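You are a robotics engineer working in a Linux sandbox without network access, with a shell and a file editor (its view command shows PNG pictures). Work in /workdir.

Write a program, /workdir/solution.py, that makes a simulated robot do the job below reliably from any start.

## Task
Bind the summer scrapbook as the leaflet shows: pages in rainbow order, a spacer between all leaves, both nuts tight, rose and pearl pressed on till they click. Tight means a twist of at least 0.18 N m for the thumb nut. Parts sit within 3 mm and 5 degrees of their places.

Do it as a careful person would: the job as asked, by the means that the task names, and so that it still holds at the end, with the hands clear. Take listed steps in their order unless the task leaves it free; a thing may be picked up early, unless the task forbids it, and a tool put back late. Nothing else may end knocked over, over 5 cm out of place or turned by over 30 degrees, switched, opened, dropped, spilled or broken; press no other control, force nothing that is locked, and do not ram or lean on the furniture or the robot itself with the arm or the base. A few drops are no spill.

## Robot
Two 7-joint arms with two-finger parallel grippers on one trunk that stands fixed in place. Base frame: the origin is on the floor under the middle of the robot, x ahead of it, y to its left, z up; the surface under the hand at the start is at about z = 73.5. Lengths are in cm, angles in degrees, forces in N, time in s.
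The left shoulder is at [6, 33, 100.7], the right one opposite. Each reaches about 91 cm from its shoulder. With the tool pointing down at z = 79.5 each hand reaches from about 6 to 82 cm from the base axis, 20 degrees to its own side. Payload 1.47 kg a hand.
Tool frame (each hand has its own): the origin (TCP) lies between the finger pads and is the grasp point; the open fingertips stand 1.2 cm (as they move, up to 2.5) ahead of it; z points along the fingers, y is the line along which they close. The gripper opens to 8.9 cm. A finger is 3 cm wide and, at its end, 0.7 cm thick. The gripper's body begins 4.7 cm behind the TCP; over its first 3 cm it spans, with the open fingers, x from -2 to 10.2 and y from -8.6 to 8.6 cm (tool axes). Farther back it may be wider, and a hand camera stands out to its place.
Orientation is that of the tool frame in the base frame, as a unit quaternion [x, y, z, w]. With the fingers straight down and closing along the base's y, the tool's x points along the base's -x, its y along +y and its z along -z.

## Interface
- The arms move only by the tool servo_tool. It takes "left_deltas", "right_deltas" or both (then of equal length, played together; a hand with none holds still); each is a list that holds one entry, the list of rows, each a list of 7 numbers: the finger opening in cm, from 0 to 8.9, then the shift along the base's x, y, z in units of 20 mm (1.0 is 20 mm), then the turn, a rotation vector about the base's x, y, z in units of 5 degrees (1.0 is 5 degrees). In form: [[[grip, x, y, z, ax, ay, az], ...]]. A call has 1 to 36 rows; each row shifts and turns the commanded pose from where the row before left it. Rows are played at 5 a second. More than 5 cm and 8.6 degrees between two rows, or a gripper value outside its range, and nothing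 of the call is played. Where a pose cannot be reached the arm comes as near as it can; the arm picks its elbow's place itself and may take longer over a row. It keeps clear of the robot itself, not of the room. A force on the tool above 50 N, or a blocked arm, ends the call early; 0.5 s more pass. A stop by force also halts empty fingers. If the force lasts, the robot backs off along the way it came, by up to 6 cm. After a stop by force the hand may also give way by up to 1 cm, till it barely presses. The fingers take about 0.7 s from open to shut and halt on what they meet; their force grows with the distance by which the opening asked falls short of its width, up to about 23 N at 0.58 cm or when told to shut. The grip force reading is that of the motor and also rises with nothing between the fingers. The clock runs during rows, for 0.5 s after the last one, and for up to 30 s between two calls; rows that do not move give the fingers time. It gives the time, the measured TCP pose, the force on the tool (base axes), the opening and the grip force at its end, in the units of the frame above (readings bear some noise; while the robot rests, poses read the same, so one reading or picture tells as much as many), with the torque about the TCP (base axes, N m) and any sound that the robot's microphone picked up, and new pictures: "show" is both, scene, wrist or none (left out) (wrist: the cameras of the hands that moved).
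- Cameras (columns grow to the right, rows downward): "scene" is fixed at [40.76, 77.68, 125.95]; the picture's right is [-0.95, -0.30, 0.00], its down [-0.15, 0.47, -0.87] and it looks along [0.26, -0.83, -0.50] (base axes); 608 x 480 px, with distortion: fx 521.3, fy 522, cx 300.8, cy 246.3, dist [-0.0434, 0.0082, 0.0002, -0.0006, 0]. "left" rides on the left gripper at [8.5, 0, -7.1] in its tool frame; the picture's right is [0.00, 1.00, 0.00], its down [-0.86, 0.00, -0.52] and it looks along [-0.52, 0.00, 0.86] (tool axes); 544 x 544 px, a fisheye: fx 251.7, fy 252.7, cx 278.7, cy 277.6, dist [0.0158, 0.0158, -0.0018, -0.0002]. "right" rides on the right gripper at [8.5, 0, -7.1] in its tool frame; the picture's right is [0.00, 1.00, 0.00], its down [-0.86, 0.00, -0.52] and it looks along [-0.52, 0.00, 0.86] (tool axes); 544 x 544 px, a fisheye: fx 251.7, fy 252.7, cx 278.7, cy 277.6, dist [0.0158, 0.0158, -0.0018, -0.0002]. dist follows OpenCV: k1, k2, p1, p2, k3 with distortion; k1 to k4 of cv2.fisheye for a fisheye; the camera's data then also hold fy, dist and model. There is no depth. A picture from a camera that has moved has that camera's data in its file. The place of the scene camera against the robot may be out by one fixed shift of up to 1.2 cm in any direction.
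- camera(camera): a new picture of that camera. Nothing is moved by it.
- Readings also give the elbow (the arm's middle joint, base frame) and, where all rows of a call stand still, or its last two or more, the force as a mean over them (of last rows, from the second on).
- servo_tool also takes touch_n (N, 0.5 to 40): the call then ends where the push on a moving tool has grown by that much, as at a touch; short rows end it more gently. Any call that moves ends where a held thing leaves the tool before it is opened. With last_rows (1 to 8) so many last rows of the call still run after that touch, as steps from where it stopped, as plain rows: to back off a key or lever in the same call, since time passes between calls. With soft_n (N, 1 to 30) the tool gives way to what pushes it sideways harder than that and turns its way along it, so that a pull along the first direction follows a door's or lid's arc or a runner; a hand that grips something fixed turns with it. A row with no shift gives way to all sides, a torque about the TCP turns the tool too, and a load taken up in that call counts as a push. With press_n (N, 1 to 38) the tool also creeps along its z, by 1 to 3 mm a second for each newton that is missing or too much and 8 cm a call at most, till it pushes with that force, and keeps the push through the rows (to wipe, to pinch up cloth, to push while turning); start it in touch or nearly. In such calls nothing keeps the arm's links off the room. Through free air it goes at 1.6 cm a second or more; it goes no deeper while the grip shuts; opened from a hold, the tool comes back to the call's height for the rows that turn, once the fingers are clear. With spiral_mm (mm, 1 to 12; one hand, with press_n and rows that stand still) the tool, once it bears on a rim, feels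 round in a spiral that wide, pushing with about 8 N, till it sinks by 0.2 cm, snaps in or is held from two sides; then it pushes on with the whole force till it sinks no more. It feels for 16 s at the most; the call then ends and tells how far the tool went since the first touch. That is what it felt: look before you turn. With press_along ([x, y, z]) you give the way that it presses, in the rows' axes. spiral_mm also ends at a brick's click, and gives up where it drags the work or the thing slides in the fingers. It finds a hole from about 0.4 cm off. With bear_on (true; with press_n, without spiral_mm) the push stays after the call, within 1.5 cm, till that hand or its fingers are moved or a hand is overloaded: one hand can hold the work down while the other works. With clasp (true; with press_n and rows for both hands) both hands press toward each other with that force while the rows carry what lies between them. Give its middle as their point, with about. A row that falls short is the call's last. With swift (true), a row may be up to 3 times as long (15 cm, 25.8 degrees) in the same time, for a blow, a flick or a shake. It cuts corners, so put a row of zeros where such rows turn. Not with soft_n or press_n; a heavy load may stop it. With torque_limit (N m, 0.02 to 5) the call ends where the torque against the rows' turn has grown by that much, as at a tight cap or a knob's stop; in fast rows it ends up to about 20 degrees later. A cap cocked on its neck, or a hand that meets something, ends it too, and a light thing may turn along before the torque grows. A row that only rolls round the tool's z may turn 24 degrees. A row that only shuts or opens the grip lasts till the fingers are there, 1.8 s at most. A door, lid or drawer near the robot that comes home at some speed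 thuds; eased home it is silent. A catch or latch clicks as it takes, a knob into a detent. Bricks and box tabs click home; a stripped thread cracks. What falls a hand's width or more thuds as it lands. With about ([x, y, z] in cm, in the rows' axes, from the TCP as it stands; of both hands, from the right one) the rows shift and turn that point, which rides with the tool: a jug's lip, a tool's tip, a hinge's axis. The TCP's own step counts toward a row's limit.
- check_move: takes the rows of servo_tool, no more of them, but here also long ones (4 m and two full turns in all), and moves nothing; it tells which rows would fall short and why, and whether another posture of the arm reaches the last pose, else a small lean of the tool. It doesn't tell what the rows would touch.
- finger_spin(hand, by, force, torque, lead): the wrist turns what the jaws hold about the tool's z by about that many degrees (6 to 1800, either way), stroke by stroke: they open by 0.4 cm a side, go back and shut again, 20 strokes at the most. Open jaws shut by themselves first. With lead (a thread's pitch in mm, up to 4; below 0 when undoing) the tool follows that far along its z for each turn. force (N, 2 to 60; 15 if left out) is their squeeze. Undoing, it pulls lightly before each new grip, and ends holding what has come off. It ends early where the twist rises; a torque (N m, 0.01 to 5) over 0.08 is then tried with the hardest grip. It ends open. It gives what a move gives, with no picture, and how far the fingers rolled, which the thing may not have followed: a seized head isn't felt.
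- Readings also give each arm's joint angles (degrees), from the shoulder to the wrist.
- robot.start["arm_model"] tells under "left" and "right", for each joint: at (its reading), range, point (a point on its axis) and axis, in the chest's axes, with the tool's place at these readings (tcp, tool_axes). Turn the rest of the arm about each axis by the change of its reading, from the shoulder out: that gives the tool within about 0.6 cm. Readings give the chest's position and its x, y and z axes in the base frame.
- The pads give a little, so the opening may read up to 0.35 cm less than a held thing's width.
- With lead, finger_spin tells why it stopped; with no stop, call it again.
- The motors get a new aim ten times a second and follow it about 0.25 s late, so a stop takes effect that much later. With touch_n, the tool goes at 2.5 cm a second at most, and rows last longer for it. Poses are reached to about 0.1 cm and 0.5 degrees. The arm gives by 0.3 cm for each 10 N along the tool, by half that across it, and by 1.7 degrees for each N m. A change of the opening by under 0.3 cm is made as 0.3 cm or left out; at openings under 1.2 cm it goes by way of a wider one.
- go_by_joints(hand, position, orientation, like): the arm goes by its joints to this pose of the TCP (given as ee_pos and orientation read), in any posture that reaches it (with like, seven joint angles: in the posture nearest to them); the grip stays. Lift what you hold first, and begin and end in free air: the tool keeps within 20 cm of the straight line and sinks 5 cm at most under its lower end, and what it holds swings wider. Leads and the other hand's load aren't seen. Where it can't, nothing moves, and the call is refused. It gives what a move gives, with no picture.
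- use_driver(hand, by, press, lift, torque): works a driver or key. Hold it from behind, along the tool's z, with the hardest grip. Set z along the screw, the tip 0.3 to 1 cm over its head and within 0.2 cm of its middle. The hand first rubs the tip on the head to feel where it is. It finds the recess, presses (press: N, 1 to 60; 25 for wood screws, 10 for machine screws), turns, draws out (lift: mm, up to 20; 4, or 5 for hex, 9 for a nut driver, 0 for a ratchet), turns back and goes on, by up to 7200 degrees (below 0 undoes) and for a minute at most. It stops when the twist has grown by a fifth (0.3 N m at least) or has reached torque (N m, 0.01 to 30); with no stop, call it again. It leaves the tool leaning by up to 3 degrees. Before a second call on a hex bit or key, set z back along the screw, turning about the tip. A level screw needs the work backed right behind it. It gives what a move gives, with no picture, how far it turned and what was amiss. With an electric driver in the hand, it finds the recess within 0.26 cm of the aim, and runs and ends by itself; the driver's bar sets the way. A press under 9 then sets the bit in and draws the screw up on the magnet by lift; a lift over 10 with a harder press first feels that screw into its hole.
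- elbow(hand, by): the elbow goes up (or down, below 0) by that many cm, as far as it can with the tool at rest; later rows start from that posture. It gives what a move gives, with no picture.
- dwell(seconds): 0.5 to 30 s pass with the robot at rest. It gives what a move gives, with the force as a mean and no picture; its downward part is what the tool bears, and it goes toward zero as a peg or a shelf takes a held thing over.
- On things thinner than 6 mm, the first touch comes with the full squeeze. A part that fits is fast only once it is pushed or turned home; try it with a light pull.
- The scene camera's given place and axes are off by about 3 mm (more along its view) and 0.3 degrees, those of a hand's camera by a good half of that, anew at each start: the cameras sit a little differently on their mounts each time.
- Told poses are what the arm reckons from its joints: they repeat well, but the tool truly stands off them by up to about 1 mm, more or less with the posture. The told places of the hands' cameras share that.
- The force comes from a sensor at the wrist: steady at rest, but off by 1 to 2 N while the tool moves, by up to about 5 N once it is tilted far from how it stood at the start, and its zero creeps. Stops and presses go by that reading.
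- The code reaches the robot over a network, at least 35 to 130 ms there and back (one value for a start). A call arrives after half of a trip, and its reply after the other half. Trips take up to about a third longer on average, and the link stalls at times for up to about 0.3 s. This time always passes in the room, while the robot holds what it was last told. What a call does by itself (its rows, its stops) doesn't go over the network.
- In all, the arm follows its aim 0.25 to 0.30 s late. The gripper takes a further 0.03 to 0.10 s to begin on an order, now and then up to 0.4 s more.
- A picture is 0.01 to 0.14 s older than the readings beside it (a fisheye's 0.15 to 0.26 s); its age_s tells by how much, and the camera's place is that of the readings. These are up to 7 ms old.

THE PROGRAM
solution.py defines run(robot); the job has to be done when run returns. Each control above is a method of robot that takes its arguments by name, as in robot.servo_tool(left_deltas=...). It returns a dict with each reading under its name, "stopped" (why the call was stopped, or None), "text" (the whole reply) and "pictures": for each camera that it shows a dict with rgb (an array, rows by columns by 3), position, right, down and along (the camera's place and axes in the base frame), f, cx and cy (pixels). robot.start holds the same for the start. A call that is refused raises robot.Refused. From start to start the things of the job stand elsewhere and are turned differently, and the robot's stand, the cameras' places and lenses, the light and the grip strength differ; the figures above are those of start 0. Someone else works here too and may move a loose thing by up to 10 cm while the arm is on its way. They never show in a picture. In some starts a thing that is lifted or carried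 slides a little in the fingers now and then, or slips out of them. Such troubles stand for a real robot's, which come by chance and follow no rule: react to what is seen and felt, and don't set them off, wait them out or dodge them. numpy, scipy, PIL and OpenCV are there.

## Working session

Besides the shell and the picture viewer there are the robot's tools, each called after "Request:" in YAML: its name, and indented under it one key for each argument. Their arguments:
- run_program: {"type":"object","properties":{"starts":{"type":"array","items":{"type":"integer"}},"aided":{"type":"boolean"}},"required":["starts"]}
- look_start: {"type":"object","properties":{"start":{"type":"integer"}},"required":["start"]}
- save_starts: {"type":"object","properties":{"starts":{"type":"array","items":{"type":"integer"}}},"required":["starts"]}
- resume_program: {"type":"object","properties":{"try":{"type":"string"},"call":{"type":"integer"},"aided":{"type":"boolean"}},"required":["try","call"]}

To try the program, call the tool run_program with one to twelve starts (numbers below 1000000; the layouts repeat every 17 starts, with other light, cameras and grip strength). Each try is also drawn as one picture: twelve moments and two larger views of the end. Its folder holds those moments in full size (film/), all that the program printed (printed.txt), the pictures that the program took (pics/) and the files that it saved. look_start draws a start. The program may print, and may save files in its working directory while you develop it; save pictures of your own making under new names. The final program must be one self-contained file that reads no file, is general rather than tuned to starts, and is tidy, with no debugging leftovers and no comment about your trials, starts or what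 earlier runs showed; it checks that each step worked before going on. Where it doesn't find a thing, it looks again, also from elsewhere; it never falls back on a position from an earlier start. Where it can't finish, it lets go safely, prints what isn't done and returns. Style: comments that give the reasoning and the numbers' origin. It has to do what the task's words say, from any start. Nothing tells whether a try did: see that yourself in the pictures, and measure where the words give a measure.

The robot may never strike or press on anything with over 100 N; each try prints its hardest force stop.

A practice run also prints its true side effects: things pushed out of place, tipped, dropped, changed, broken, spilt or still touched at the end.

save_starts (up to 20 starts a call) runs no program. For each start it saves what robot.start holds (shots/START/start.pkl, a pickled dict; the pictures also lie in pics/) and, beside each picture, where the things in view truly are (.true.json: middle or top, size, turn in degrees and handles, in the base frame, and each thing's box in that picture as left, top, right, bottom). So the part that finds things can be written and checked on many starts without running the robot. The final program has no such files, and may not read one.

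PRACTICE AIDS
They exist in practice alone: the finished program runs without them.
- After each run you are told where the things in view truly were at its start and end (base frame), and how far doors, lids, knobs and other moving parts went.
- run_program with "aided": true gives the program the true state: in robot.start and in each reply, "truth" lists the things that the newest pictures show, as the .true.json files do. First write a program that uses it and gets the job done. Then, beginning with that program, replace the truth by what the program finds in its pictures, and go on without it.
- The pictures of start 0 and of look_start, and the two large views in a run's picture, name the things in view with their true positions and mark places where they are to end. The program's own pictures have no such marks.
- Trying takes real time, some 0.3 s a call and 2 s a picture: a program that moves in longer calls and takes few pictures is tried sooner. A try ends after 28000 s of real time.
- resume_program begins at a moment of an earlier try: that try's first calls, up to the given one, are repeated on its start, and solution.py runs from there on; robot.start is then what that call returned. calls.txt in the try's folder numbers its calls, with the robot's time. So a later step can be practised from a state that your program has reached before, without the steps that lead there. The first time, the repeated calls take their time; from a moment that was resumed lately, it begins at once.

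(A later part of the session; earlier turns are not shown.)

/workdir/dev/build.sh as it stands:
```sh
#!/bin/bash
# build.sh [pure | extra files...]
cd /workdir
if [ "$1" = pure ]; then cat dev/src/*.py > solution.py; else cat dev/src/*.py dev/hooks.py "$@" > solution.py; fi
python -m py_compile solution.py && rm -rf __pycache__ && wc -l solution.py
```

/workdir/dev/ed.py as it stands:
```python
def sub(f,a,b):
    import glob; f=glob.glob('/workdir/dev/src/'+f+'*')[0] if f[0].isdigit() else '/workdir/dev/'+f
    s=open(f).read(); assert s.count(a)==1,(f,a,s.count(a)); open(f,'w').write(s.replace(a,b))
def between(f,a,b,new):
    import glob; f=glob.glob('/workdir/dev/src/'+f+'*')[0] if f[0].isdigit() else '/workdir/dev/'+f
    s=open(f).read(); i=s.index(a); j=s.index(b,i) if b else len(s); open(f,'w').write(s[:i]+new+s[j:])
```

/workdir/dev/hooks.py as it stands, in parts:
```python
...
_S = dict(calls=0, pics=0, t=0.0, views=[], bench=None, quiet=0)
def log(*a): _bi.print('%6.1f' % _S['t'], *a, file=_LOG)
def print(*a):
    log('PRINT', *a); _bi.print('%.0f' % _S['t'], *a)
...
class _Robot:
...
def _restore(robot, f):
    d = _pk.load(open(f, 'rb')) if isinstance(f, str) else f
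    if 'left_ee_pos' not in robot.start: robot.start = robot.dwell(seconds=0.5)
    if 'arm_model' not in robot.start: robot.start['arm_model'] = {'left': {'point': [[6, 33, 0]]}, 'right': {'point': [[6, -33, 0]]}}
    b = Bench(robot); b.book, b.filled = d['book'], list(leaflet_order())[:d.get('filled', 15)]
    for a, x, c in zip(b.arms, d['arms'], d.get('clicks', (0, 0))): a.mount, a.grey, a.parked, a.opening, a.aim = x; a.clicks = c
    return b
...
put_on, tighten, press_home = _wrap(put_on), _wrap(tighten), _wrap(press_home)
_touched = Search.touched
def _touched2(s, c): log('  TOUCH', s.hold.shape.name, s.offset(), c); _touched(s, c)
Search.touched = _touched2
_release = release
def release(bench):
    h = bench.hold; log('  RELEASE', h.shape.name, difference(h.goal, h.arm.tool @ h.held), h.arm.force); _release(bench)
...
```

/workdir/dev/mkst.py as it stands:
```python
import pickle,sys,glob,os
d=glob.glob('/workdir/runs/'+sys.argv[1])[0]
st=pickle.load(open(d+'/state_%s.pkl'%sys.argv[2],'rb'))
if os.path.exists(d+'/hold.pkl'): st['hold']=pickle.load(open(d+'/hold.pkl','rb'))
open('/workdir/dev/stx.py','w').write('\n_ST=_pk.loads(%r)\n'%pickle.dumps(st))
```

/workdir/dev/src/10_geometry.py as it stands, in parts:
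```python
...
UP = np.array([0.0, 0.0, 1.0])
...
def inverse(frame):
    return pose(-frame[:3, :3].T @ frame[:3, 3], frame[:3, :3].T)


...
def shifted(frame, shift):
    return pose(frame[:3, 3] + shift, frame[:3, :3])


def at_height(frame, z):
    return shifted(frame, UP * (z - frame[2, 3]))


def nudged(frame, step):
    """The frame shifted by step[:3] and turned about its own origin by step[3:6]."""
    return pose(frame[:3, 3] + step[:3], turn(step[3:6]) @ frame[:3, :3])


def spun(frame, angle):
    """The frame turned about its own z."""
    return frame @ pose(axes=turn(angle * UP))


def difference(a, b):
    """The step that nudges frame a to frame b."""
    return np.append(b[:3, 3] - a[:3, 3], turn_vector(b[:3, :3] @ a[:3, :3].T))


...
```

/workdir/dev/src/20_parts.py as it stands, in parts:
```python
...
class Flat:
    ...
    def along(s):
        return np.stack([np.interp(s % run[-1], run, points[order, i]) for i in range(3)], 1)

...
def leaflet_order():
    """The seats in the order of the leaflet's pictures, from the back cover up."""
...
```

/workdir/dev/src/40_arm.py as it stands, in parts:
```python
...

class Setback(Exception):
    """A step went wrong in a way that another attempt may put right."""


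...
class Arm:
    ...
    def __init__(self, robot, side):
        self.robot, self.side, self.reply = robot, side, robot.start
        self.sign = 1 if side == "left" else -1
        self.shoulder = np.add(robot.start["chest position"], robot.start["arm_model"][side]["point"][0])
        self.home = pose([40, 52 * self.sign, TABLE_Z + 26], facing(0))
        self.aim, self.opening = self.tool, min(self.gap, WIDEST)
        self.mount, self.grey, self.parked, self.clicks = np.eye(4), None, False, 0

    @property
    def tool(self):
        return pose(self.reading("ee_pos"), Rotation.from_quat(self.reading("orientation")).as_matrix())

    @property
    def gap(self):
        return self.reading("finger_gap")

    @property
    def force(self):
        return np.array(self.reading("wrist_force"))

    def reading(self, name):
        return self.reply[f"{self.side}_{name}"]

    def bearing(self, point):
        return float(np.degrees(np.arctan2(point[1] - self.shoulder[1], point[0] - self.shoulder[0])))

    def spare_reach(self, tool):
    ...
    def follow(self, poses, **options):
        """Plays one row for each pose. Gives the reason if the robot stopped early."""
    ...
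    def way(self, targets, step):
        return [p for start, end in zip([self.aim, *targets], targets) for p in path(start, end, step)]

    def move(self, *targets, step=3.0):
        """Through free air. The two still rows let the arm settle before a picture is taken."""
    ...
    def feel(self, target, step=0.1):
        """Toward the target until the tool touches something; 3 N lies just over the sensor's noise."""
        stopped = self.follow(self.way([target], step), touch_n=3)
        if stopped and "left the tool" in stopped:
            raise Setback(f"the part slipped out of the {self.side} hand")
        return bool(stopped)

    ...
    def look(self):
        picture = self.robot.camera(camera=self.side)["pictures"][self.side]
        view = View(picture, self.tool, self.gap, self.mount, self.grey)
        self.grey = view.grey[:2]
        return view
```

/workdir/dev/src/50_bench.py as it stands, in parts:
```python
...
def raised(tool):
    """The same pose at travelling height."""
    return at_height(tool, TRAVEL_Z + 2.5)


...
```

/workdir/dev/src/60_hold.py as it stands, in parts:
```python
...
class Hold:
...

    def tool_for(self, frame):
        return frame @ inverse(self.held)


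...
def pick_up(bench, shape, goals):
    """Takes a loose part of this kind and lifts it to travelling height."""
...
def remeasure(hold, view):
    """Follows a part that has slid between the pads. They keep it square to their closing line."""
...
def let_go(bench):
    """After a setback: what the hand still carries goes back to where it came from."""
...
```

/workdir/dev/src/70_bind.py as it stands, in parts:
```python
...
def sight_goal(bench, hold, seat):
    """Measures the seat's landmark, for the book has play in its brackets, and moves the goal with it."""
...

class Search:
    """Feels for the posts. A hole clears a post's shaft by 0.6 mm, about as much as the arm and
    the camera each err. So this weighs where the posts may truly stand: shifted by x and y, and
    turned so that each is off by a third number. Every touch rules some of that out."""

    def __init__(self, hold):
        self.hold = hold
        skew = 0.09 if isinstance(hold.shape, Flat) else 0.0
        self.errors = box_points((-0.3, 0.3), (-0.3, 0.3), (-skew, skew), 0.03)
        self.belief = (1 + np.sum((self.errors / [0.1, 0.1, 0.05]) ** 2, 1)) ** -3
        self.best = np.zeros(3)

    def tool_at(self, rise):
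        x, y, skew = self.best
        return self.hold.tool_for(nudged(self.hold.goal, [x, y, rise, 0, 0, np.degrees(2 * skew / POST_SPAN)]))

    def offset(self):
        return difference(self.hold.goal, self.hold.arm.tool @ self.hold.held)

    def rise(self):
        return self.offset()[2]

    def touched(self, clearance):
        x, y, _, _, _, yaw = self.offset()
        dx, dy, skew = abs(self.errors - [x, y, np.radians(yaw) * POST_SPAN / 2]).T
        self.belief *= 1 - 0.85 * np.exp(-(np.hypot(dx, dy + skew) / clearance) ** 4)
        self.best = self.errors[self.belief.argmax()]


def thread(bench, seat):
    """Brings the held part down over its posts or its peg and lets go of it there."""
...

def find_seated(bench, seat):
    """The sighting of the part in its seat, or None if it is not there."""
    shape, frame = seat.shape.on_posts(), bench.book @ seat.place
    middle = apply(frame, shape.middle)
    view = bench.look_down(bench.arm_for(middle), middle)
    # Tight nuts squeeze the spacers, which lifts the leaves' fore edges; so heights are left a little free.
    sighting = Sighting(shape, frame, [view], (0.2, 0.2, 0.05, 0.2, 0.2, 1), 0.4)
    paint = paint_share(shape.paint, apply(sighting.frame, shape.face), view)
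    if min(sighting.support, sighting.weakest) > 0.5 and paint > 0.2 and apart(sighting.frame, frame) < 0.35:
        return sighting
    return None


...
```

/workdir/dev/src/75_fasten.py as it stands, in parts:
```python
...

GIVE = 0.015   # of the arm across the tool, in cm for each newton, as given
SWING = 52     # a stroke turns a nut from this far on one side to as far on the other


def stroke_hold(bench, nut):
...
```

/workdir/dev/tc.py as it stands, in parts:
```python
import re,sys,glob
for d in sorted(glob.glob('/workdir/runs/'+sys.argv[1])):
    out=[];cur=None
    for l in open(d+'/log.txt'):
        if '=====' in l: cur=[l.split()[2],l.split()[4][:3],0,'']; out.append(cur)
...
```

```bash
cd /workdir/dev && cat > tl.py <<'E'
import re,sys,glob
# tl.py run step : compact list of touches
d=glob.glob('/workdir/runs/'+sys.argv[1])[0]
for st in sys.argv[2:]:
  on=False
  for l in open(d+'/log.txt'):
    if '=====' in l: on=l.split()[2]==st; F=''
    if not on: continue
    l=re.sub(r' +',' ',l).replace('[ ','[').strip()
    if '=====' in l: print(l)
    m=re.search(r'F (\[.*?\])',l)
    if m: F=m[1]
    if 'TOUCH' in l or 'RELEASE' in l:
        v=re.search(r'\[(.*?)\]',l)[1].split(); print('T' if 'TOUCH' in l else 'REL',*v[:3],v[5],F.replace(', ',' '),end=' | ')
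    if 'fit' in l and ('sight_goal<' in l or 'seated' in l): print('\n',re.sub(r'rv\[.*?\]','',l)[:120])
E
python tl.py 025_start35 16 12; python tl.py 025_start37 16; python tl.py 025_start50 8; python tl.py 025_start39 10
```

```text
729.9 ===== 16 put_on thumb nut

 752.8 fit214 binding bar sight_goal<thread [97] [66.3 6.86 80.95]  yaw -0.3 d [0.02 -0.05 0. ] [0. 0. -0.1] sup 0.76 wea
T -0.02 -0.01 0.28 0.03 [0.1 0.1 0.3] | T 0.02 -0.04 0.33 0.03 [0.0 0.3 0.8] | T -0.08 0.17 0.25 0.14 [0.2 -0.1 0.3] | T 0.12 0.1 0.33 -0.44 [0.3 0.1 0.4] | T -0.01 0.06 0.3 0.17 [0.0 0.5 0.1] | T -0.13 0.01 0.22 0.17 [0.3 0.4 0.4] | T 0.11 -0.11 0.33 0.03 [0.4 0.0 0.5] | T -0.06 -0.14 0.28 0.03 [0.4 0.1 0.5] | T 0.16 0.01 0.27 -0.08 [0.3 0.2 0.4] | T 0.09 0.18 0.27 -0.08 [0.6 0.1 0.6] | 
 799.4 fit223 binding bar sight_goal<thread [99] [66.35 6.9 80.95]  yaw -0.4 d [0.05 0.03 0. ] [0. 0. -0.] sup 0.74 weak 
T 0.02 0.02 0.3 -0.04 [0.2 0.2 0.9] | T 0.04 0. 0.32 -0.04 [0.6 0.1 0.4] | T -0.08 -0.02 0.23 0.07 [0.4 0.6 0.4] | T 0. -0.22 0.32 0.07 [0.4 0.0 0.5] | T -0.05 0.18 0.17 0.07 [0.2 0.0 0.2] | T 0.16 -0.07 0.29 0.07 [0.5 0.2 0.4] | T -0.07 0.02 0.19 0.07 [0.1 0.4 0.3] | T 0.08 0.16 0.29 -0.63 [0.3 0.2 0.9] | T -0.12 -0.13 0.29 0.07 [0.6 0.0 0.6] | T 0.17 0.04 0.3 0.07 [0.5 0.2 0.5] | 
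 847.1 fit232 binding bar sight_goal<thread [101] [66.35 6.92 80.95]  yaw -0.3 d [0.01 0.02 0. ] [-0. 0. 0.] sup 0.74 wea
T -0.02 -0.02 0.26 0.04 [0.1 0.3 0.3] | T -0.04 0.1 0.18 0.04 [0.1 0.5 0.5] | T -0.08 -0. 0.2 0.04 [0.3 0.2 0.4] | T 0.11 -0.04 0.27 0.04 [0.6 -0.1 0.5] | T 0.15 0.12 0.27 0.04 [0.6 0.0 0.6] | T 0.04 -0.17 0.29 0.04 [0.2 0.2 0.5] | T -0.15 -0.15 0.28 0.04 [0.5 0.2 0.3] | T 0.06 -0.01 0.29 -0.18 [0.6 0.3 0.6] | REL -0.25 0.08 -0.27 -0.18 [0.9 -0.1 -1.9] | 
 891.8 fit237 thumb nut find_seated<put_on [103] [63.23 6.91 81.53]  yaw -0.3 d [-0.12 -0.02 -0.03] [-0. 0. -0.] sup 0.90
559.6 ===== 12 put_on spacer

 581.5 fit164 posts sight_goal<thread [77] [66.29 6.91 74.85]  yaw -0.2 d [0.04 -0. 0. ] [0. -0. 0.3] sup 0.87 weak 0.82 
T 0.04 0.02 1.26 0.01 [0.0 0.4 1.6] | T 0.01 0.02 1.25 0.02 [-0.1 0.5 -0.1] | T -0.05 -0.01 1.25 0.02 [-0.4 1.9 1.3] | T 0.09 -0. 1.4 0.01 [-1.2 1.7 0.8] | T -0.05 0. 1.25 -0.55 [-1.0 2.3 0.4] | T 0.05 -0.04 1.3 0.24 [1.0 3.4 0.5] | T 0.01 -0.03 1.26 0.25 [-0.4 1.9 0.8] | REL -0.07 0.02 0.02 0.71 [-0.4 0.7 3.2] | 
 626.7 fit169 spacer find_seated<put_on [79] [66.15 6.91 80.22]  yaw 0.5 d [-0.13 0. -0.03] [-0. 0. 0.7] sup 0.99 weak 0.
701.5 ===== 16 put_on thumb nut

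 719.2 fit214 binding bar sight_goal<thread [97] [66.49 -2.96 81.01]  yaw 0.3 d [0.15 -0. 0. ] [-0. 0. 0.] sup 0.68 weak 
T -0.02 -0.01 0.36 0.09 [-0.2 0.4 -0.8] | T -0.02 0.04 0.31 -0.41 [-0.1 0.4 -1.0] | T 0.08 -0.08 0.4 -0.01 [0.3 0.3 -0.4] | T 0.11 0.13 0.41 -0.02 [0.4 0.1 -0.7] | T -0.11 -0.14 0.34 -0.02 [0.0 0.5 -0.7] | REL -0.15 0.1 -0.14 -0.02 [-1.1 0.0 -0.7] | 
 751.5 fit219 thumb nut find_seated<put_on [99] [63.37 -2.89 81.57]  yaw 0.3 d [-0.12 0.09 -0.04] [-0. 0. -0.] sup 0.90 w
414.5 ===== 8 put_on spacer

 431.7 fit112 posts sight_goal<thread [57] [71.22 -3.01 74.72]  yaw 0.1 d [-0. -0.01 0. ] [0. -0. 0.1] sup 0.91 weak 0.89
T 0.04 -0. 2.89 0.1 [-0.2 0.0 0.8] | T 0.01 0.04 2.94 -0.35 [-0.1 -0.4 1.2] | T -0.04 -0.02 2.91 -0.01 [0.2 0.8 0.8] | T 0.02 -0.07 2.89 -0.47 [-0.4 0.3 0.1] | T 0.01 0.1 2.92 0.45 [0.4 -1.0 1.1] | T 0.01 -0.01 2.99 0.56 [0.7 -0.1 -0.4] | T -0.03 0.1 3.07 0.11 [1.5 -0.7 0.0] | T -0.04 -0.04 2.97 -0.01 [1.7 -0.3 0.4] | T -0.01 0.09 2.91 0.45 [0.2 -0.5 0.7] | T -0.03 0.04 2.96 -0.58 [0.7 -0.1 -0.2] | 
 480.8 fit121 posts sight_goal<thread [59] [71.23 -3.04 74.72]  yaw 0.2 d [0.01 -0.02 0. ] [0. 0. 0.] sup 0.89 weak 0.82 
REL 0.02 0.03 0.26 0.06 [-0.3 0.0 1.4] | 
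 497.4 fit126 spacer find_seated<put_on [61] [71.17 -3.01 78.53]  yaw 0.3 d [-0.07 0.03 0. ] [0. 0. 0.1] sup 0.95 weak 0.
486.4 ===== 10 put_on spacer

 504.1 fit134 posts sight_goal<thread [66] [66.31 -3.04 74.82]  yaw -0.3 d [0. -0.15 -0. ] [0. 0. -0.1] sup 0.86 weak 0.7
T 0.01 0.03 3.13 0.13 [0.2 0.9 0.6] | T -0.01 -0.02 2.06 0.02 [0.1 -0.4 0.3] | T 0.05 -0.01 2.04 -0.44 [-0.5 0.2 1.0] | T 0. -0.01 2.05 -0.67 [0.8 2.2 0.4] | T -0.04 -0.05 2.08 -0.33 [1.3 2.6 0.2] | T -0.01 -0.06 2.07 0.13 [0.6 2.2 0.1] | T 0.01 0.01 2.06 0.25 [-0.3 -0.4 0.4] | REL -0.11 0.04 -0.03 -0.33 [-0.5 -0.4 1.5] | 
 549.6 fit139 spacer find_seated<put_on [68] [66.17 -3.08 79.42]  yaw -0.5 d [-0.14 -0.04 -0. ] [0. 0. -0.2] sup 0.98 wea
```

```bash
cd /workdir/dev && grep STATE ../runs/025_start39/log.txt | tr '\n' ' ' | sed 's/ \+/ /g' && python mkst.py 025_start39 10 && cat > x8.py <<'E'

def _wiggle(search, free, radius, press):
    arm=search.hold.arm; hold=search.hold
    part=arm.aim@hold.held
    poses=[]
    for k in np.arange(1,37):
        r=radius*(0.25+0.75*k/36); a=k*2*np.pi/7
        poses.append(hold.tool_for(nudged(part,[r*np.cos(a),r*np.sin(a),0,0,0,(1.0*np.sin(k*2*np.pi/17) if isinstance(hold.shape,Flat) else 0)])))
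    return arm.follow(poses,press_n=max(1,free[2]+press))
def run(robot):
    robot=_Robot(robot); bench=_restore(robot,_ST); _S['step']=9
    seats=list(leaflet_order())
    for seat in seats[10:12]:
        pick_up(bench, seat.shape, [spun(bench.book @ seat.place, angle) for angle in seat.turns])
        hold,arm=bench.hold,bench.hold.arm
        for off in ((0.12,0,0),(0,0.12,0),(-0.15,-0.15,0),(0.05,0,0.08),(0.2,-0.1,-0.04)):
            for strat in 'BA':
                if strat=='A' and seat.shape.block and off[0]!=0.2: continue
                sight_goal(bench,hold,seat); search=Search(hold); search.best=np.array(off)
                arm.move(raised(search.tool_at(0)), search.tool_at(seat.entry + 0.4)); free=arm.force
                for k in range(3):
                    t=arm.feel(search.tool_at(seat.safe))
                    log('X',strat,off,'feel',t,search.offset(),arm.force-free)
                    if not t or search.rise()<seat.safe+0.1: break
                    if strat=='A': s=arm.follow([arm.aim]*3,press_n=3,spiral_mm=3)
                    else: s=_wiggle(search,free,0.2,2.5)
                    log('X',strat,'    wig',search.offset(),arm.force-free,s, [l for l in arm.reply['text'].splitlines() if 'spiral' in l or 'felt' in l])
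                arm.move(shifted(arm.aim,GIVE*(arm.force-free)*[1,1,0]))
                arm.follow(arm.way([at_height(arm.aim,search.tool_at(seat.entry+0.5)[2,3])],0.3))
        thread(bench,seat); bench.filled.append(seat)
E
./build.sh dev/stx.py dev/x8.py
```

```text
 87.5 STATE 0 call 38 135.7 STATE 1 call 63 178.9 STATE 2 call 85 220.3 STATE 3 call 107 260.3 STATE 4 call 129 308.8 STATE 5 call 157 349.8 STATE 6 call 179 389.9 STATE 7 call 201 419.4 STATE 8 call 218 453.3 STATE 9 call 238 486.4 STATE 10 call 258 549.6 STATE 11 call 299 586.4 STATE 12 call 322 619.8 STATE 13 call 341 662.2 STATE 14 call 363 695.3 STATE 15 call 382 730.9 STATE 16 call 403 760.0 STATE 17 call 422 1000.9 STATE 18 call 525 1234.0 STATE 19 call 626 1267.7 STATE 20 call 645 1285.1 STATE 21 call 653 1470 solution.py
```

Request:
resume_program:
  try: "025_start39"
  call: 258

```text
start 39: the program crashed; ended at 1043 s after 195 calls; force stops 0; side effects: none; picture: runs/026_start39/film.png
truly, at the start (base frame, cm): spacer strip middle [67.5, 29.1, 75.5], turned -90.0 degrees; scrapbook page middle [53.5, 23.6, 75.7], turned -90.0 degrees; spacer strip middle [67.5, 25.5, 75.5], turned -90.0 degrees; scrapbook page middle [53.5, -25.4, 75.7], turned -90.0 degrees; spacer strip middle [67.5, 21.9, 75.5], turned -90.0 degrees; scrapbook page middle [53.5, 7.6, 75.7], turned -90.0 degrees; spacer strip middle [67.5, 18.3, 75.5], turned -90.0 degrees; scrapbook page middle [53.5, -41.4, 75.7], turned -90.0 degrees; spacer strip middle [67.5, -38.9, 75.5], turned -90.0 degrees; scrapbook page middle [53.0, -8.9, 75.7], turned -90.0 degrees; spacer strip middle [67.5, -42.5, 75.5], turned -90.0 degrees; scrapbook page middle [66.3, 7.6, 75.7], turned -90.0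 degrees; spacer strip middle [67.5, -46.1, 75.5], turned -90.0 degrees; scrapbook front cover middle [69.7, -26.1, 75.9], turned 161.0 degrees; binding bar middle [67.5, -35.3, 75.4], turned -90.0 degrees; thumb nut middle [75.5, 20.5, 75.1], turned -22.0 degrees
truly, at the end (base frame, cm): spacer strip middle [66.1, -2.6, 75.3], turned -99.0 degrees; scrapbook page middle [65.3, -8.4, 76.0], turned -99.0 degrees; spacer strip middle [66.2, -2.6, 76.1], turned -99.0 degrees; scrapbook page middle [65.3, -8.4, 76.8], turned -99.0 degrees; spacer strip middle [66.2, -2.6, 76.9], turned -99.0 degrees; scrapbook page middle [65.4, -8.4, 77.6], turned -98.0 degrees; spacer strip middle [66.2, -2.6, 77.7], turned -98.0 degrees; scrapbook page middle [65.4, -8.4, 78.4], turned -98.0 degrees; spacer strip middle [66.3, -2.6, 78.5], turned -99.0 degrees; scrapbook page middle [65.4, -8.4, 79.2], turned -99.0 degrees; spacer strip middle [66.3, -2.6, 79.3], turned -99.0 degrees; scrapbook page middle [66.7, -7.9, 81.4], turned -86.0 degrees; spacer strip middle [67.7, -46.0, 75.5], turned -90.0 degrees; scrapbook front cover middle [69.9, -26.0, 75.9], turned 161.0 degrees; binding bar middle [67.7, -35.2, 75.4], turned -90.0 degrees; thumb nut middle [75.6, 20.6, 75.1], turned -22.0 degrees
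Traceback (most recent call last):
  File "solution.py", line 1470, in run
    thread(bench,seat); bench.filled.append(seat)
    ~~~~~~^^^^^^^^^^^^
  File "solution.py", line 1169, in thread
    sight_goal(bench, hold, seat)
    ~~~~~~~~~~^^^^^^^^^^^^^^^^^^^
  File "solution.py", line 1128, in sight_goal
    remeasure(hold, view)
    ~~~~~~~~~^^^^^^^^^^^^
  File "solution.py", line 1062, in remeasure
    raise Setback(f"the {hold.shape.name} slipped out of the fingers")
<run_path>.Setback: the violet page slipped out of the fingers
```

```bash
cd /workdir/dev && grep -E " X |fit.*posts|left the tool" ../runs/026_start39/log.txt | sed -E 's/ +/ /g; s/\[ /[/g; s/ fit[0-9]+ posts sight_goal<[a-z]+ \[[0-9]+\]/ posts/; s/rv\[[^]]*\]//; s/ d \[.*sup/ sup/; s/weak.*//; s/ None \[\]//' | cut -c1-150
```

```text
 538.3 posts [66.32 -2.95 74.83]  yaw -0.1 sup 0.86 
 542.4 X B (0.12, 0, 0) feel True [0.15 -0.01 3.26 0.23 -0.02 0.15] [0.2 -0.4 0.6]
 550.2 X B wig [0.15 0. 1.73 -0.23 0.2 0.5 ] [-2.5 -1.9 1.2]
 551.5 X B (0.12, 0, 0) feel True [0.12 0.03 1.7 -0. 0.32 0.38] [-2.8 -1.8 1.4]
 559.3 X B wig [0.14 0.08 1.35 -0.12 0.2 0.38] [-8.2 -5.3 3.5]
 560.4 X B (0.12, 0, 0) feel True [0.13 0.09 1.35 0.23 0.2 0.38] [-5.7 -3.1 1.7]
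 565.8 posts [66.36 -2.91 74.83]  yaw -0.1 sup 0.89 
 569.9 X A (0.12, 0, 0) feel True [0.22 0.01 3.24 -0. -0.31 -0.09] [-0.1 0. 0.9]
 575.5 X A wig [0.07 -0.12 2.03 -0. 0.03 -0.09] [-0.6 -0.1 1. ] stopped in row 3 (right hand): it sank and bears again, or is held from two sides; the
 576.8 X A (0.12, 0, 0) feel True [0.08 -0.12 2.03 -0. 0.03 -0.09] [-0.3 0.2 0.6]
 587.5 X A wig [0.02 -0.14 0.03 0.34 -0.08 -0.55] [-0.4 0.2 1.1] stopped in row 3 (right hand): it sank and bears again, or is held from two sides; th
 591.4 X A (0.12, 0, 0) feel True [0.05 0. 1.29 -0.12 -0.2 -0.09] [-0.9 -0.6 -0.7]
 596.8 posts [66.38 -2.98 74.83]  yaw -0.4 sup 0.88 
 601.1 X B (0, 0.12, 0) feel True [0.06 0.1 3.18 0.22 -0.13 0.33] [-0.1 -0.3 0.5]
 608.9 X B wig [0.07 0.11 1.37 -0.23 0.33 0.33] [-3.5 -2.9 2.3]
 610.0 X B (0, 0.12, 0) feel True [0.07 0.11 1.35 -0.23 0.45 0.22] [-1.3 -1.4 0.3]
 615.5 posts [66.37 -2.83 74.83]  yaw -0.3 sup 0.90 
 619.5 X A (0, 0.12, 0) feel True [0.01 0.2 3.23 0.34 -0.47 0.04] [0.3 0.1 0.4]
 627.0 X A wig [0.03 0.02 2.02 -1.04 -0.13 0.16] [-1. -2.1 1.2] stopped in row 3 (right hand): it sank and bears again, or is held from two sides; the
 628.5 X A (0, 0.12, 0) feel True [0.02 -0.02 2.01 -0.69 -0.36 0.16] [0.2 -1.7 0.8]
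 635.6 X A wig [-0.02 -0.1 -0.01 -0.35 -0.59 0.62] [-0.8 -0.2 1.1] stopped in row 3 (right hand): it sank and bears again, or is held from two sides; 
 639.2 X A (0, 0.12, 0) feel True [0.04 -0.01 1.14 -0. -0.13 0.16] [-0.7 -2. 0.1]
 644.9 posts [66.38 -2.94 74.83]  yaw -0.2 sup 0.87 
 648.8 X B (-0.15, -0.15, 0) feel True [-0.1 -0.07 3.25 -0. -0.06 0.11] [0.3 0.6 0.7]
 656.6 X B wig [-0.04 -0.04 0.78 -0.12 0.17 0.68] [0. -0.8 0.2]
 658.6 X B (-0.15, -0.15, 0) feel False [-0.16 -0.1 1.51 -0.12 0.17 0.34] [0. 0. 0.1]
 664.1 posts [66.26 -3.01 74.83]  yaw -0.1 sup 0.88 
 668.5 X A (-0.15, -0.15, 0) feel True [-0.09 -0.09 3.13 0.01 -0.28 0.09] [1.3 0.5 -0.6]
 672.0 X A wig [-0.07 -0.09 2.05 0.01 -0.17 -0.14] [-0.4 -0.1 0.8] stopped in row 3 (right hand): it sank and bears again, or is held from two sides; 
 673.4 X A (-0.15, -0.15, 0) feel True [-0.06 -0.09 2.05 0.01 -0.17 -0.14] [0. 0. 0.4]
 678.0 X A wig [-0.05 -0.07 -0.05 0.12 -0.28 -0.14] [0.9 0.5 0.4] stopped in row 3 (right hand): it sank and bears again, or is held from two sides; t
 681.2 X A (-0.15, -0.15, 0) feel True [-0.06 -0.07 0.95 0.12 -0.28 -0.02] [0. 0.5 0.3]
 686.9 posts [66.26 -3.01 74.84]  yaw -0.2 sup 0.84 
 692.5 X B (0.05, 0, 0.08) feel True [0.09 -0.02 2.27 0.01 -0.04 1.6 ] [0. 0. -0.2]
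 700.4 X B wig [0.11 0.02 0.62 0.01 0.31 1.71] [-2.8 -0.5 2.3]
 702.1 X B (0.05, 0, 0.08) feel True [0.07 0.07 0.88 0.01 0.31 1.94] [-1.3 -1. 1.6]
 708.1 posts [66.31 -2.95 74.84]  yaw -0.0 sup 0.90 
 712.0 X A (0.05, 0, 0.08) feel True [0.1 0.03 3.18 -0.1 -0.14 1.83] [-0.5 -0.5 0.2]
 715.8 X A wig [0.11 0.02 2.02 -0.1 -0.14 1.26] [-1. -0.5 0.8] stopped in row 3 (right hand): it sank and bears again, or is held from two sides; the 
 717.2 X A (0.05, 0, 0.08) feel True [0.11 0.02 2.03 -0.1 -0.25 1.26] [-0.4 -0.2 0.6]
 727.6 X A wig [0.03 -0.09 -0.06 0.01 -0.26 -0.23] [-0.2 -0.3 0.7] stopped in row 3 (right hand): it sank and bears again, or is held from two sides; 
 731.4 X A (0.05, 0, 0.08) feel False [0.09 -0.01 1.49 0.13 -0.25 1.26] [-0.4 -0.5 -0.1]
 736.8 posts [66.3 -2.99 74.84]  yaw 0.1 sup 0.89 
 740.4 X B (0.2, -0.1, -0.04) feel True [0.21 -0.14 3.29 0.01 -0.06 -0.75] [-0.2 -0.2 0.7]
 748.2 X B wig [0.25 -0.06 2.47 -0.22 0.28 -0.18] [-2.6 -0.9 0.6]
 749.6 X B (0.2, -0.1, -0.04) feel True [0.2 -0. 2.36 -0.1 0.05 -0.06] [-2. -0.6 0.3]
 757.4 X B wig [0.24 0.11 2.15 -0.1 0.51 0.28] [-7.2 -3.3 4.1]
 758.7 X B (0.2, -0.1, -0.04) feel True [0.24 0.07 2.14 -0.1 0.51 0.17] [-4.4 -3.1 2.6]
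 766.5 X B wig [0.32 0.11 2.19 -0.1 0.63 0.05] [-8.8 -5.9 3.6]
 773.0 posts [66.36 -2.93 74.84]  yaw -0.1 sup 0.87 
 776.8 X A (0.2, -0.1, -0.04) feel True [0.31 -0.01 3.29 0.01 -0.54 -0.35] [0.1 0.1 1. ]
 782.6 X A wig [0.1 0.05 2.07 -0.22 -0.2 -0.23] [0.4 0.2 0.9] stopped in row 3 (right hand): it sank and bears again, or is held from two sides; the c
 783.9 X A (0.2, -0.1, -0.04) feel True [0.1 0.05 2.07 -0.22 -0.2 -0.23] [-0.3 0. 1. ]
 791.7 X A wig [-0. -0.01 -0.04 -0.9 -0.19 0.46] [0.3 0.1 1.1] stopped in row 3 (right hand): it sank and bears again, or is held from two sides; the 
 795.5 X A (0.2, -0.1, -0.04) feel False [0.21 -0.1 1.44 -0.22 0.26 -0.58] [-1.4 0.4 -0.8]
 801.0 posts [66.4 -2.94 74.84]  yaw -0.2 sup 0.90 
 835.1 posts [66.38 -2.97 74.84]  yaw -0.2 sup 0.84 
 840.7 X B (0.12, 0, 0) feel True [0.09 0.03 1.79 0.06 -0.36 -0.04] [-0.4 -0.3 0.5]
 848.6 X B wig [0.08 -0.02 0.79 0.15 0.22 0.76] [-5.6 -3.6 3.7]
 849.6 X B (0.12, 0, 0) feel True [0.07 0.01 0.75 -0.07 0.22 0.53] [-1.8 -1.5 0.5]
 855.1 posts [66.45 -2.91 74.84]  yaw -0.2 sup 0.84 
 859.1 X B (0, 0.12, 0) feel True [0.16 0.19 2.64 0.13 -0.14 -0.39] [-0.2 0.1 1. ]
 867.0 X B wig [0.09 0.16 2.47 -0.02 0.09 0.29] [-3.9 -3.4 2.1]
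 868.4 X B (0, 0.12, 0) feel True [0.07 0.16 2.45 0.21 -0.03 0.3 ] [-2.9 -3.5 1.6]
 876.2 X B wig [0.36 0.48 2.36 0.06 -0.03 0.87] [-3.5 -2.7 2.7]
 878.7 X B (0, 0.12, 0) feel True [0.09 0.23 1.69 -0.05 0.09 0.86] [-2. -2.4 0.8]
 886.5 X B wig [0.15 0.4 1.57 0.15 0.55 1.45] [-7.3 -4.2 3.8]
 892.3 posts [66.44 -2.9 74.84]  yaw -0.1 sup 0.84 
 898.8 X B (-0.15, -0.15, 0) feel True [-0.03 -0.08 1.33 0. -0.31 -0.34] [0. 0.6 0. ]
 906.6 X B wig [0.04 -0.07 -0.01 0.06 0.04 0.69] [-4. -1.9 2.5]
 909.2 X B (-0.15, -0.15, 0) feel False [-0.04 -0.06 0.77 -0.24 -0.43 -0.13] [0.3 -0.2 0.1]
 915.5 posts [66.45 -2.99 74.84]  yaw -0.1 sup 0.85 
 919.6 X B (0.05, 0, 0.08) feel True [0.07 0.03 2.55 0.36 0.1 1.63] [-0.1 -0.5 0.6]
 927.5 X B wig [0.16 0.05 1.95 0.36 0.33 1.52] [-6.5 -2.5 3.9]
 928.8 X B (0.05, 0, 0.08) feel True [0.18 0.06 1.96 0.36 0.22 1.52] [-4. -0.6 2.6]
 936.6 X B wig [0.35 0.13 1.98 0.35 0.56 1.75] [-7.5 -5.3 5.1]
 938.4 X B (0.05, 0, 0.08) feel True [0.22 0.13 1.88 0.12 -0.02 1.85] [-1.3 -1.1 0.4]
 946.3 X B wig [0.33 0.13 1.71 0.58 0.67 1.76] [-8.7 -3.7 4.5]
 951.2 posts [66.43 -2.91 74.84]  yaw 0.2 sup 0.83 
 955.3 X B (0.2, -0.1, -0.04) feel True [0.31 -0. 2.65 -0.01 -0.38 -0.46] [-0.1 -0.3 1.1]
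 963.1 X B wig [0.27 0.04 2.37 -0.08 -0.03 0.57] [-3.5 -1. 1.7]
 964.9 X B (0.2, -0.1, -0.04) feel True [0.23 0.04 2.14 -0.2 -0.15 0.56] [-2.4 -1. 0.8]
 972.7 X B wig [0.42 0.04 2.01 0.02 0.32 0.69] [-6.5 -4.7 3.4]
 974.5 X B (0.2, -0.1, -0.04) feel True [0.42 0.09 1.79 0.03 0.08 0.58] [-3.2 -1.5 0.8]
 982.3 X B wig [0.56 0.38 1.97 0.02 0.21 0.8 ] [-6.4 -3.4 3.5]
 987.0 posts [66.7 -2.92 74.85]  yaw 0.5 sup 0.86 
 990.8 X A (0.2, -0.1, -0.04) feel True [0.29 -0.11 2.89 0.1 -0.17 -0.7 ] [-0.4 0.3 -0.1]
1006.5 X A wig [-0.3 0.47 2.57 0.3 -0.39 4.26] [-2.5 1.1 -0.4] stopped in row 3 (right hand): it sank and bears again, or is held from two sides; the 
1007.9 X A (0.2, -0.1, -0.04) feel True [-0.12 0.53 2.57 0.6 -0.51 3.36] [-1.4 1.1 -1.5]
1025.1 X A wig [-0.06 1.42 2.5 0.81 -0.96 3.61] [-1.7 -1.6 2.3]
1027.1 X A (0.2, -0.1, -0.04) feel True [-0.14 1.07 2.2 0.89 -0.74 2.58] [-0.5 0.2 -2.3]
1038.3 #191 R run<<module> [65.57 -8.46 83.75]  yaw 2.9 e[-0.38 0.32 -0.25][0.1 0.5 -0.1] F [-0.5, -0.7, 0.2] Tz 0.03 gap 6.2 0.0 STOP stopped in row 
1038.3 X A wig [-0.52 1.39 1.95 1.01 -0.27 2.47] [-0.4 0.3 -2.2] stopped in row 3 (right hand): the held thing left the tool; the commanded pose is no
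```

```bash
cd /workdir/dev && cp -r src src_bak2 && python - <<'E'
from ed import *
between('70','class Search:','def find_seated','''def work_in(hold, free):
    """Feels for the way in under a light push. A hole clears a post's shaft by only 0.6 mm, about
    as much as the arm and the camera each err. `free` is the force reading in free air."""
    arm = hold.arm
    if hold.shape.block:
        # The robot's spiral also turns the tool, and that would swing a leaf's far holes and drag the
        # book along. So a leaf is rubbed round in three small circles, pressed down by 1.2 mm (2 N).
        leaf, phase = arm.aim @ hold.held, np.linspace(0, 1, 28)[1:] * np.pi
        radius = 0.15 * np.sqrt(abs(np.sin(phase)))
        steps = zip(radius * np.cos(6 * phase), radius * np.sin(6 * phase), 0.8 * np.sin(4 * phase))
        arm.follow([hold.tool_for(nudged(leaf, [x, y, -0.12, 0, 0, yaw])) for x, y, yaw in steps])
    else:
        arm.follow([arm.aim] * 3, press_n=max(free[2] + 3, 1), press_along=[0, 0, -1], spiral_mm=3)
    # Whatever still pushes sideways comes from the posts, which yield about as much as the arm.
    arm.follow([shifted(arm.aim, 2 * GIVE * (arm.force - free) * [1, 1, 0])] * 2)


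def thread(bench, seat):
    """Brings the held part down over its posts or its peg and lets go of it there."""
    hold, arm = bench.hold, bench.hold.arm
    for _ in range(4):
        sight_goal(bench, hold, seat)
        arm.move(raised(hold.tool_over(0)), hold.tool_over(seat.entry + 0.8))
        remeasure(hold, arm.look())
        arm.move(hold.tool_over(seat.entry + 0.35))
        free = arm.force
        for _ in range(6):
            if hold.rise > seat.safe + 0.1 and arm.feel(shifted(arm.aim, (seat.safe - hold.rise) * UP)):
                work_in(hold, free)
            if hold.rise <= seat.safe + 0.1:
                return lower(bench)
        arm.move(shifted(arm.aim, 0.35 * UP))
        # A round part that pulls at the book, which weighs 4 N, has caught after all.
        if isinstance(hold.shape, Round) and arm.force[2] < free[2] - 1.2:
            return lower(bench)
        arm.move(raised(arm.aim), step=0.3)
    raise Setback(f"the {hold.shape.name} does not go on")


def lower(bench):
    """The rest of the way is straight down."""
    hold, arm = bench.hold, bench.hold.arm
    end = shifted(arm.aim, -hold.rise * UP)
    for _ in range(3):
        if hold.rise > 0.7:
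            arm.feel(shifted(end, 0.4 * UP), step=0.3)
    arm.feel(shifted(end, -0.15 * UP))
    release(bench)


''')
sub('60','''    def tool_for(self, frame):
        return frame @ inverse(self.held)
''','''    @property
    def rise(self):
        """How far the part is over its goal."""
        return (self.arm.tool @ self.held)[2, 3] - self.goal[2, 3]

    def tool_for(self, frame):
        return frame @ inverse(self.held)

    def tool_over(self, rise):
        return self.tool_for(shifted(self.goal, rise * UP))
''')
sub('75','''

GIVE = 0.015   # of the arm across the tool, in cm for each newton, as given
''','')
sub('40','''class Setback(''','''GIVE = 0.015  # of the arm across the tool, in cm for each newton, as given


class Setback(''')
between('hooks.py','_touched = Search','_release = ','''_work_in = work_in
def work_in(h, free):
    log('  TOUCH', h.shape.name, difference(h.goal, h.arm.tool @ h.held), h.arm.force - free); _work_in(h, free)
    log('  WORKED', h.shape.name, difference(h.goal, h.arm.tool @ h.held), h.arm.force - free)
''')
E
sed -n 1,12p src/75*; cat > x8.py <<'E'

def run(robot):
    global lower, sight_goal
    robot=_Robot(robot); bench=_restore(robot,_ST); _S['step']=9
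    seats=list(leaflet_order()); _lower=lower; _sg=sight_goal; OFF=[None]
    def sight_goal(b,h,s):
        _sg(b,h,s)
        if OFF[0]: x,y,a=OFF[0]; h.goal=nudged(h.goal,[x,y,0,0,0,a]); log('X',s.shape.name,OFF[0]); OFF[0]=None
    def fake(b):
        h=b.hold; log('X through',difference(h.goal,h.arm.tool@h.held),h.arm.force); h.arm.move(raised(h.arm.aim),step=0.3)
    for i,seat in list(enumerate(seats))[10:]:
        for k in range(3):
            try: pick_up(bench, seat.shape, [spun(bench.book @ seat.place, angle) for angle in seat.turns]); break
            except Setback as e: print(e); let_go(bench)
        if not bench.hold: break
        if seat.shape.block:
            lower=fake
            for off in ((0.12,0,0),(0,0.12,0),(-0.15,-0.12,0),(0.03,0,1.3),(0.15,-0.1,-0.7),(0,-0.2,0),(-0.22,0.05,0)):
                OFF[0]=off; thread(bench,seat)
        else: OFF[0]=(0.15,-0.15,0)
        lower=_lower; thread(bench,seat); bench.filled.append(seat)
E
./build.sh dev/stx.py dev/x8.py
```

```text
# ---------------------------------------------------------------------------
# The nuts and the ornaments.
# ---------------------------------------------------------------------------

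PITCH = 0.1    # of the posts' thread
TWIST = 0.25   # N m; 0.18 is asked for, and the wrist's reading may be off by 0.05
SWING = 52     # a stroke turns a nut from this far on one side to as far on the other


def stroke_hold(bench, nut):
    """The most upright hold in which a hand can make a whole stroke; its goal is the stroke's middle."""
    for lean in range(0, 28, 2):
1458 solution.py
```

Request:
resume_program:
  try: "025_start39"
  call: 258

```text
start 39: the program crashed; ended at 973 s after 204 calls; force stops 0; side effects: al page purple is still touched; picture: runs/027_start39/film.png
truly, at the start (base frame, cm): spacer strip middle [67.5, 29.1, 75.5], turned -90.0 degrees; scrapbook page middle [53.5, 23.6, 75.7], turned -90.0 degrees; spacer strip middle [67.5, 25.5, 75.5], turned -90.0 degrees; scrapbook page middle [53.5, -25.4, 75.7], turned -90.0 degrees; spacer strip middle [67.5, 21.9, 75.5], turned -90.0 degrees; scrapbook page middle [53.5, 7.6, 75.7], turned -90.0 degrees; spacer strip middle [67.5, 18.3, 75.5], turned -90.0 degrees; scrapbook page middle [53.5, -41.4, 75.7], turned -90.0 degrees; spacer strip middle [67.5, -38.9, 75.5], turned -90.0 degrees; scrapbook page middle [53.0, -8.9, 75.7], turned -90.0 degrees; spacer strip middle [67.5, -42.5, 75.5], turned -90.0 degrees; scrapbook page middle [66.3, 7.6, 75.7], turned -90.0 degrees; spacer strip middle [67.5, -46.1, 75.5], turned -90.0 degrees; scrapbook front cover middle [69.7, -26.1, 75.9], turned 161.0 degrees; binding bar middle [67.5, -35.3, 75.4], turned -90.0 degrees; thumb nut middle [75.5, 20.5, 75.1], turned -22.0 degrees
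truly, at the end (base frame, cm): spacer strip middle [66.4, -2.9, 75.1], turned -90.0 degrees; scrapbook page middle [66.4, -8.8, 75.8], turned -90.0 degrees; spacer strip middle [66.4, -2.9, 75.9], turned -90.0 degrees; scrapbook page middle [66.5, -8.8, 76.6], turned -90.0 degrees; spacer strip middle [66.4, -2.9, 76.7], turned -90.0 degrees; scrapbook page middle [66.5, -8.8, 77.4], turned -90.0 degrees; spacer strip middle [66.4, -2.9, 77.5], turned -90.0 degrees; scrapbook page middle [66.5, -8.8, 78.2], turned -89.0 degrees; spacer strip middle [66.4, -2.9, 78.3], turned -89.0 degrees; scrapbook page middle [66.6, -8.8, 79.0], turned -89.0 degrees; spacer strip middle [66.4, -2.9, 79.1], turned -89.0 degrees; scrapbook page middle [66.4, -9.2, 84.8], turned -89.0 degrees; spacer strip middle [67.5, -46.1, 75.5], turned -90.0 degrees; scrapbook front cover middle [69.7, -26.1, 75.9], turned 161.0 degrees; binding bar middle [67.5, -35.3, 75.4], turned -90.0 degrees; thumb nut middle [75.5, 20.5, 75.1], turned -22.0 degrees
Traceback (most recent call last):
  File "solution.py", line 1456, in run
    OFF[0]=off; thread(bench,seat)
                ~~~~~~^^^^^^^^^^^^
  File "solution.py", line 1183, in thread
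    raise Setback(f"the {hold.shape.name} does not go on")
<run_path>.Setback: the violet page does not go on
```

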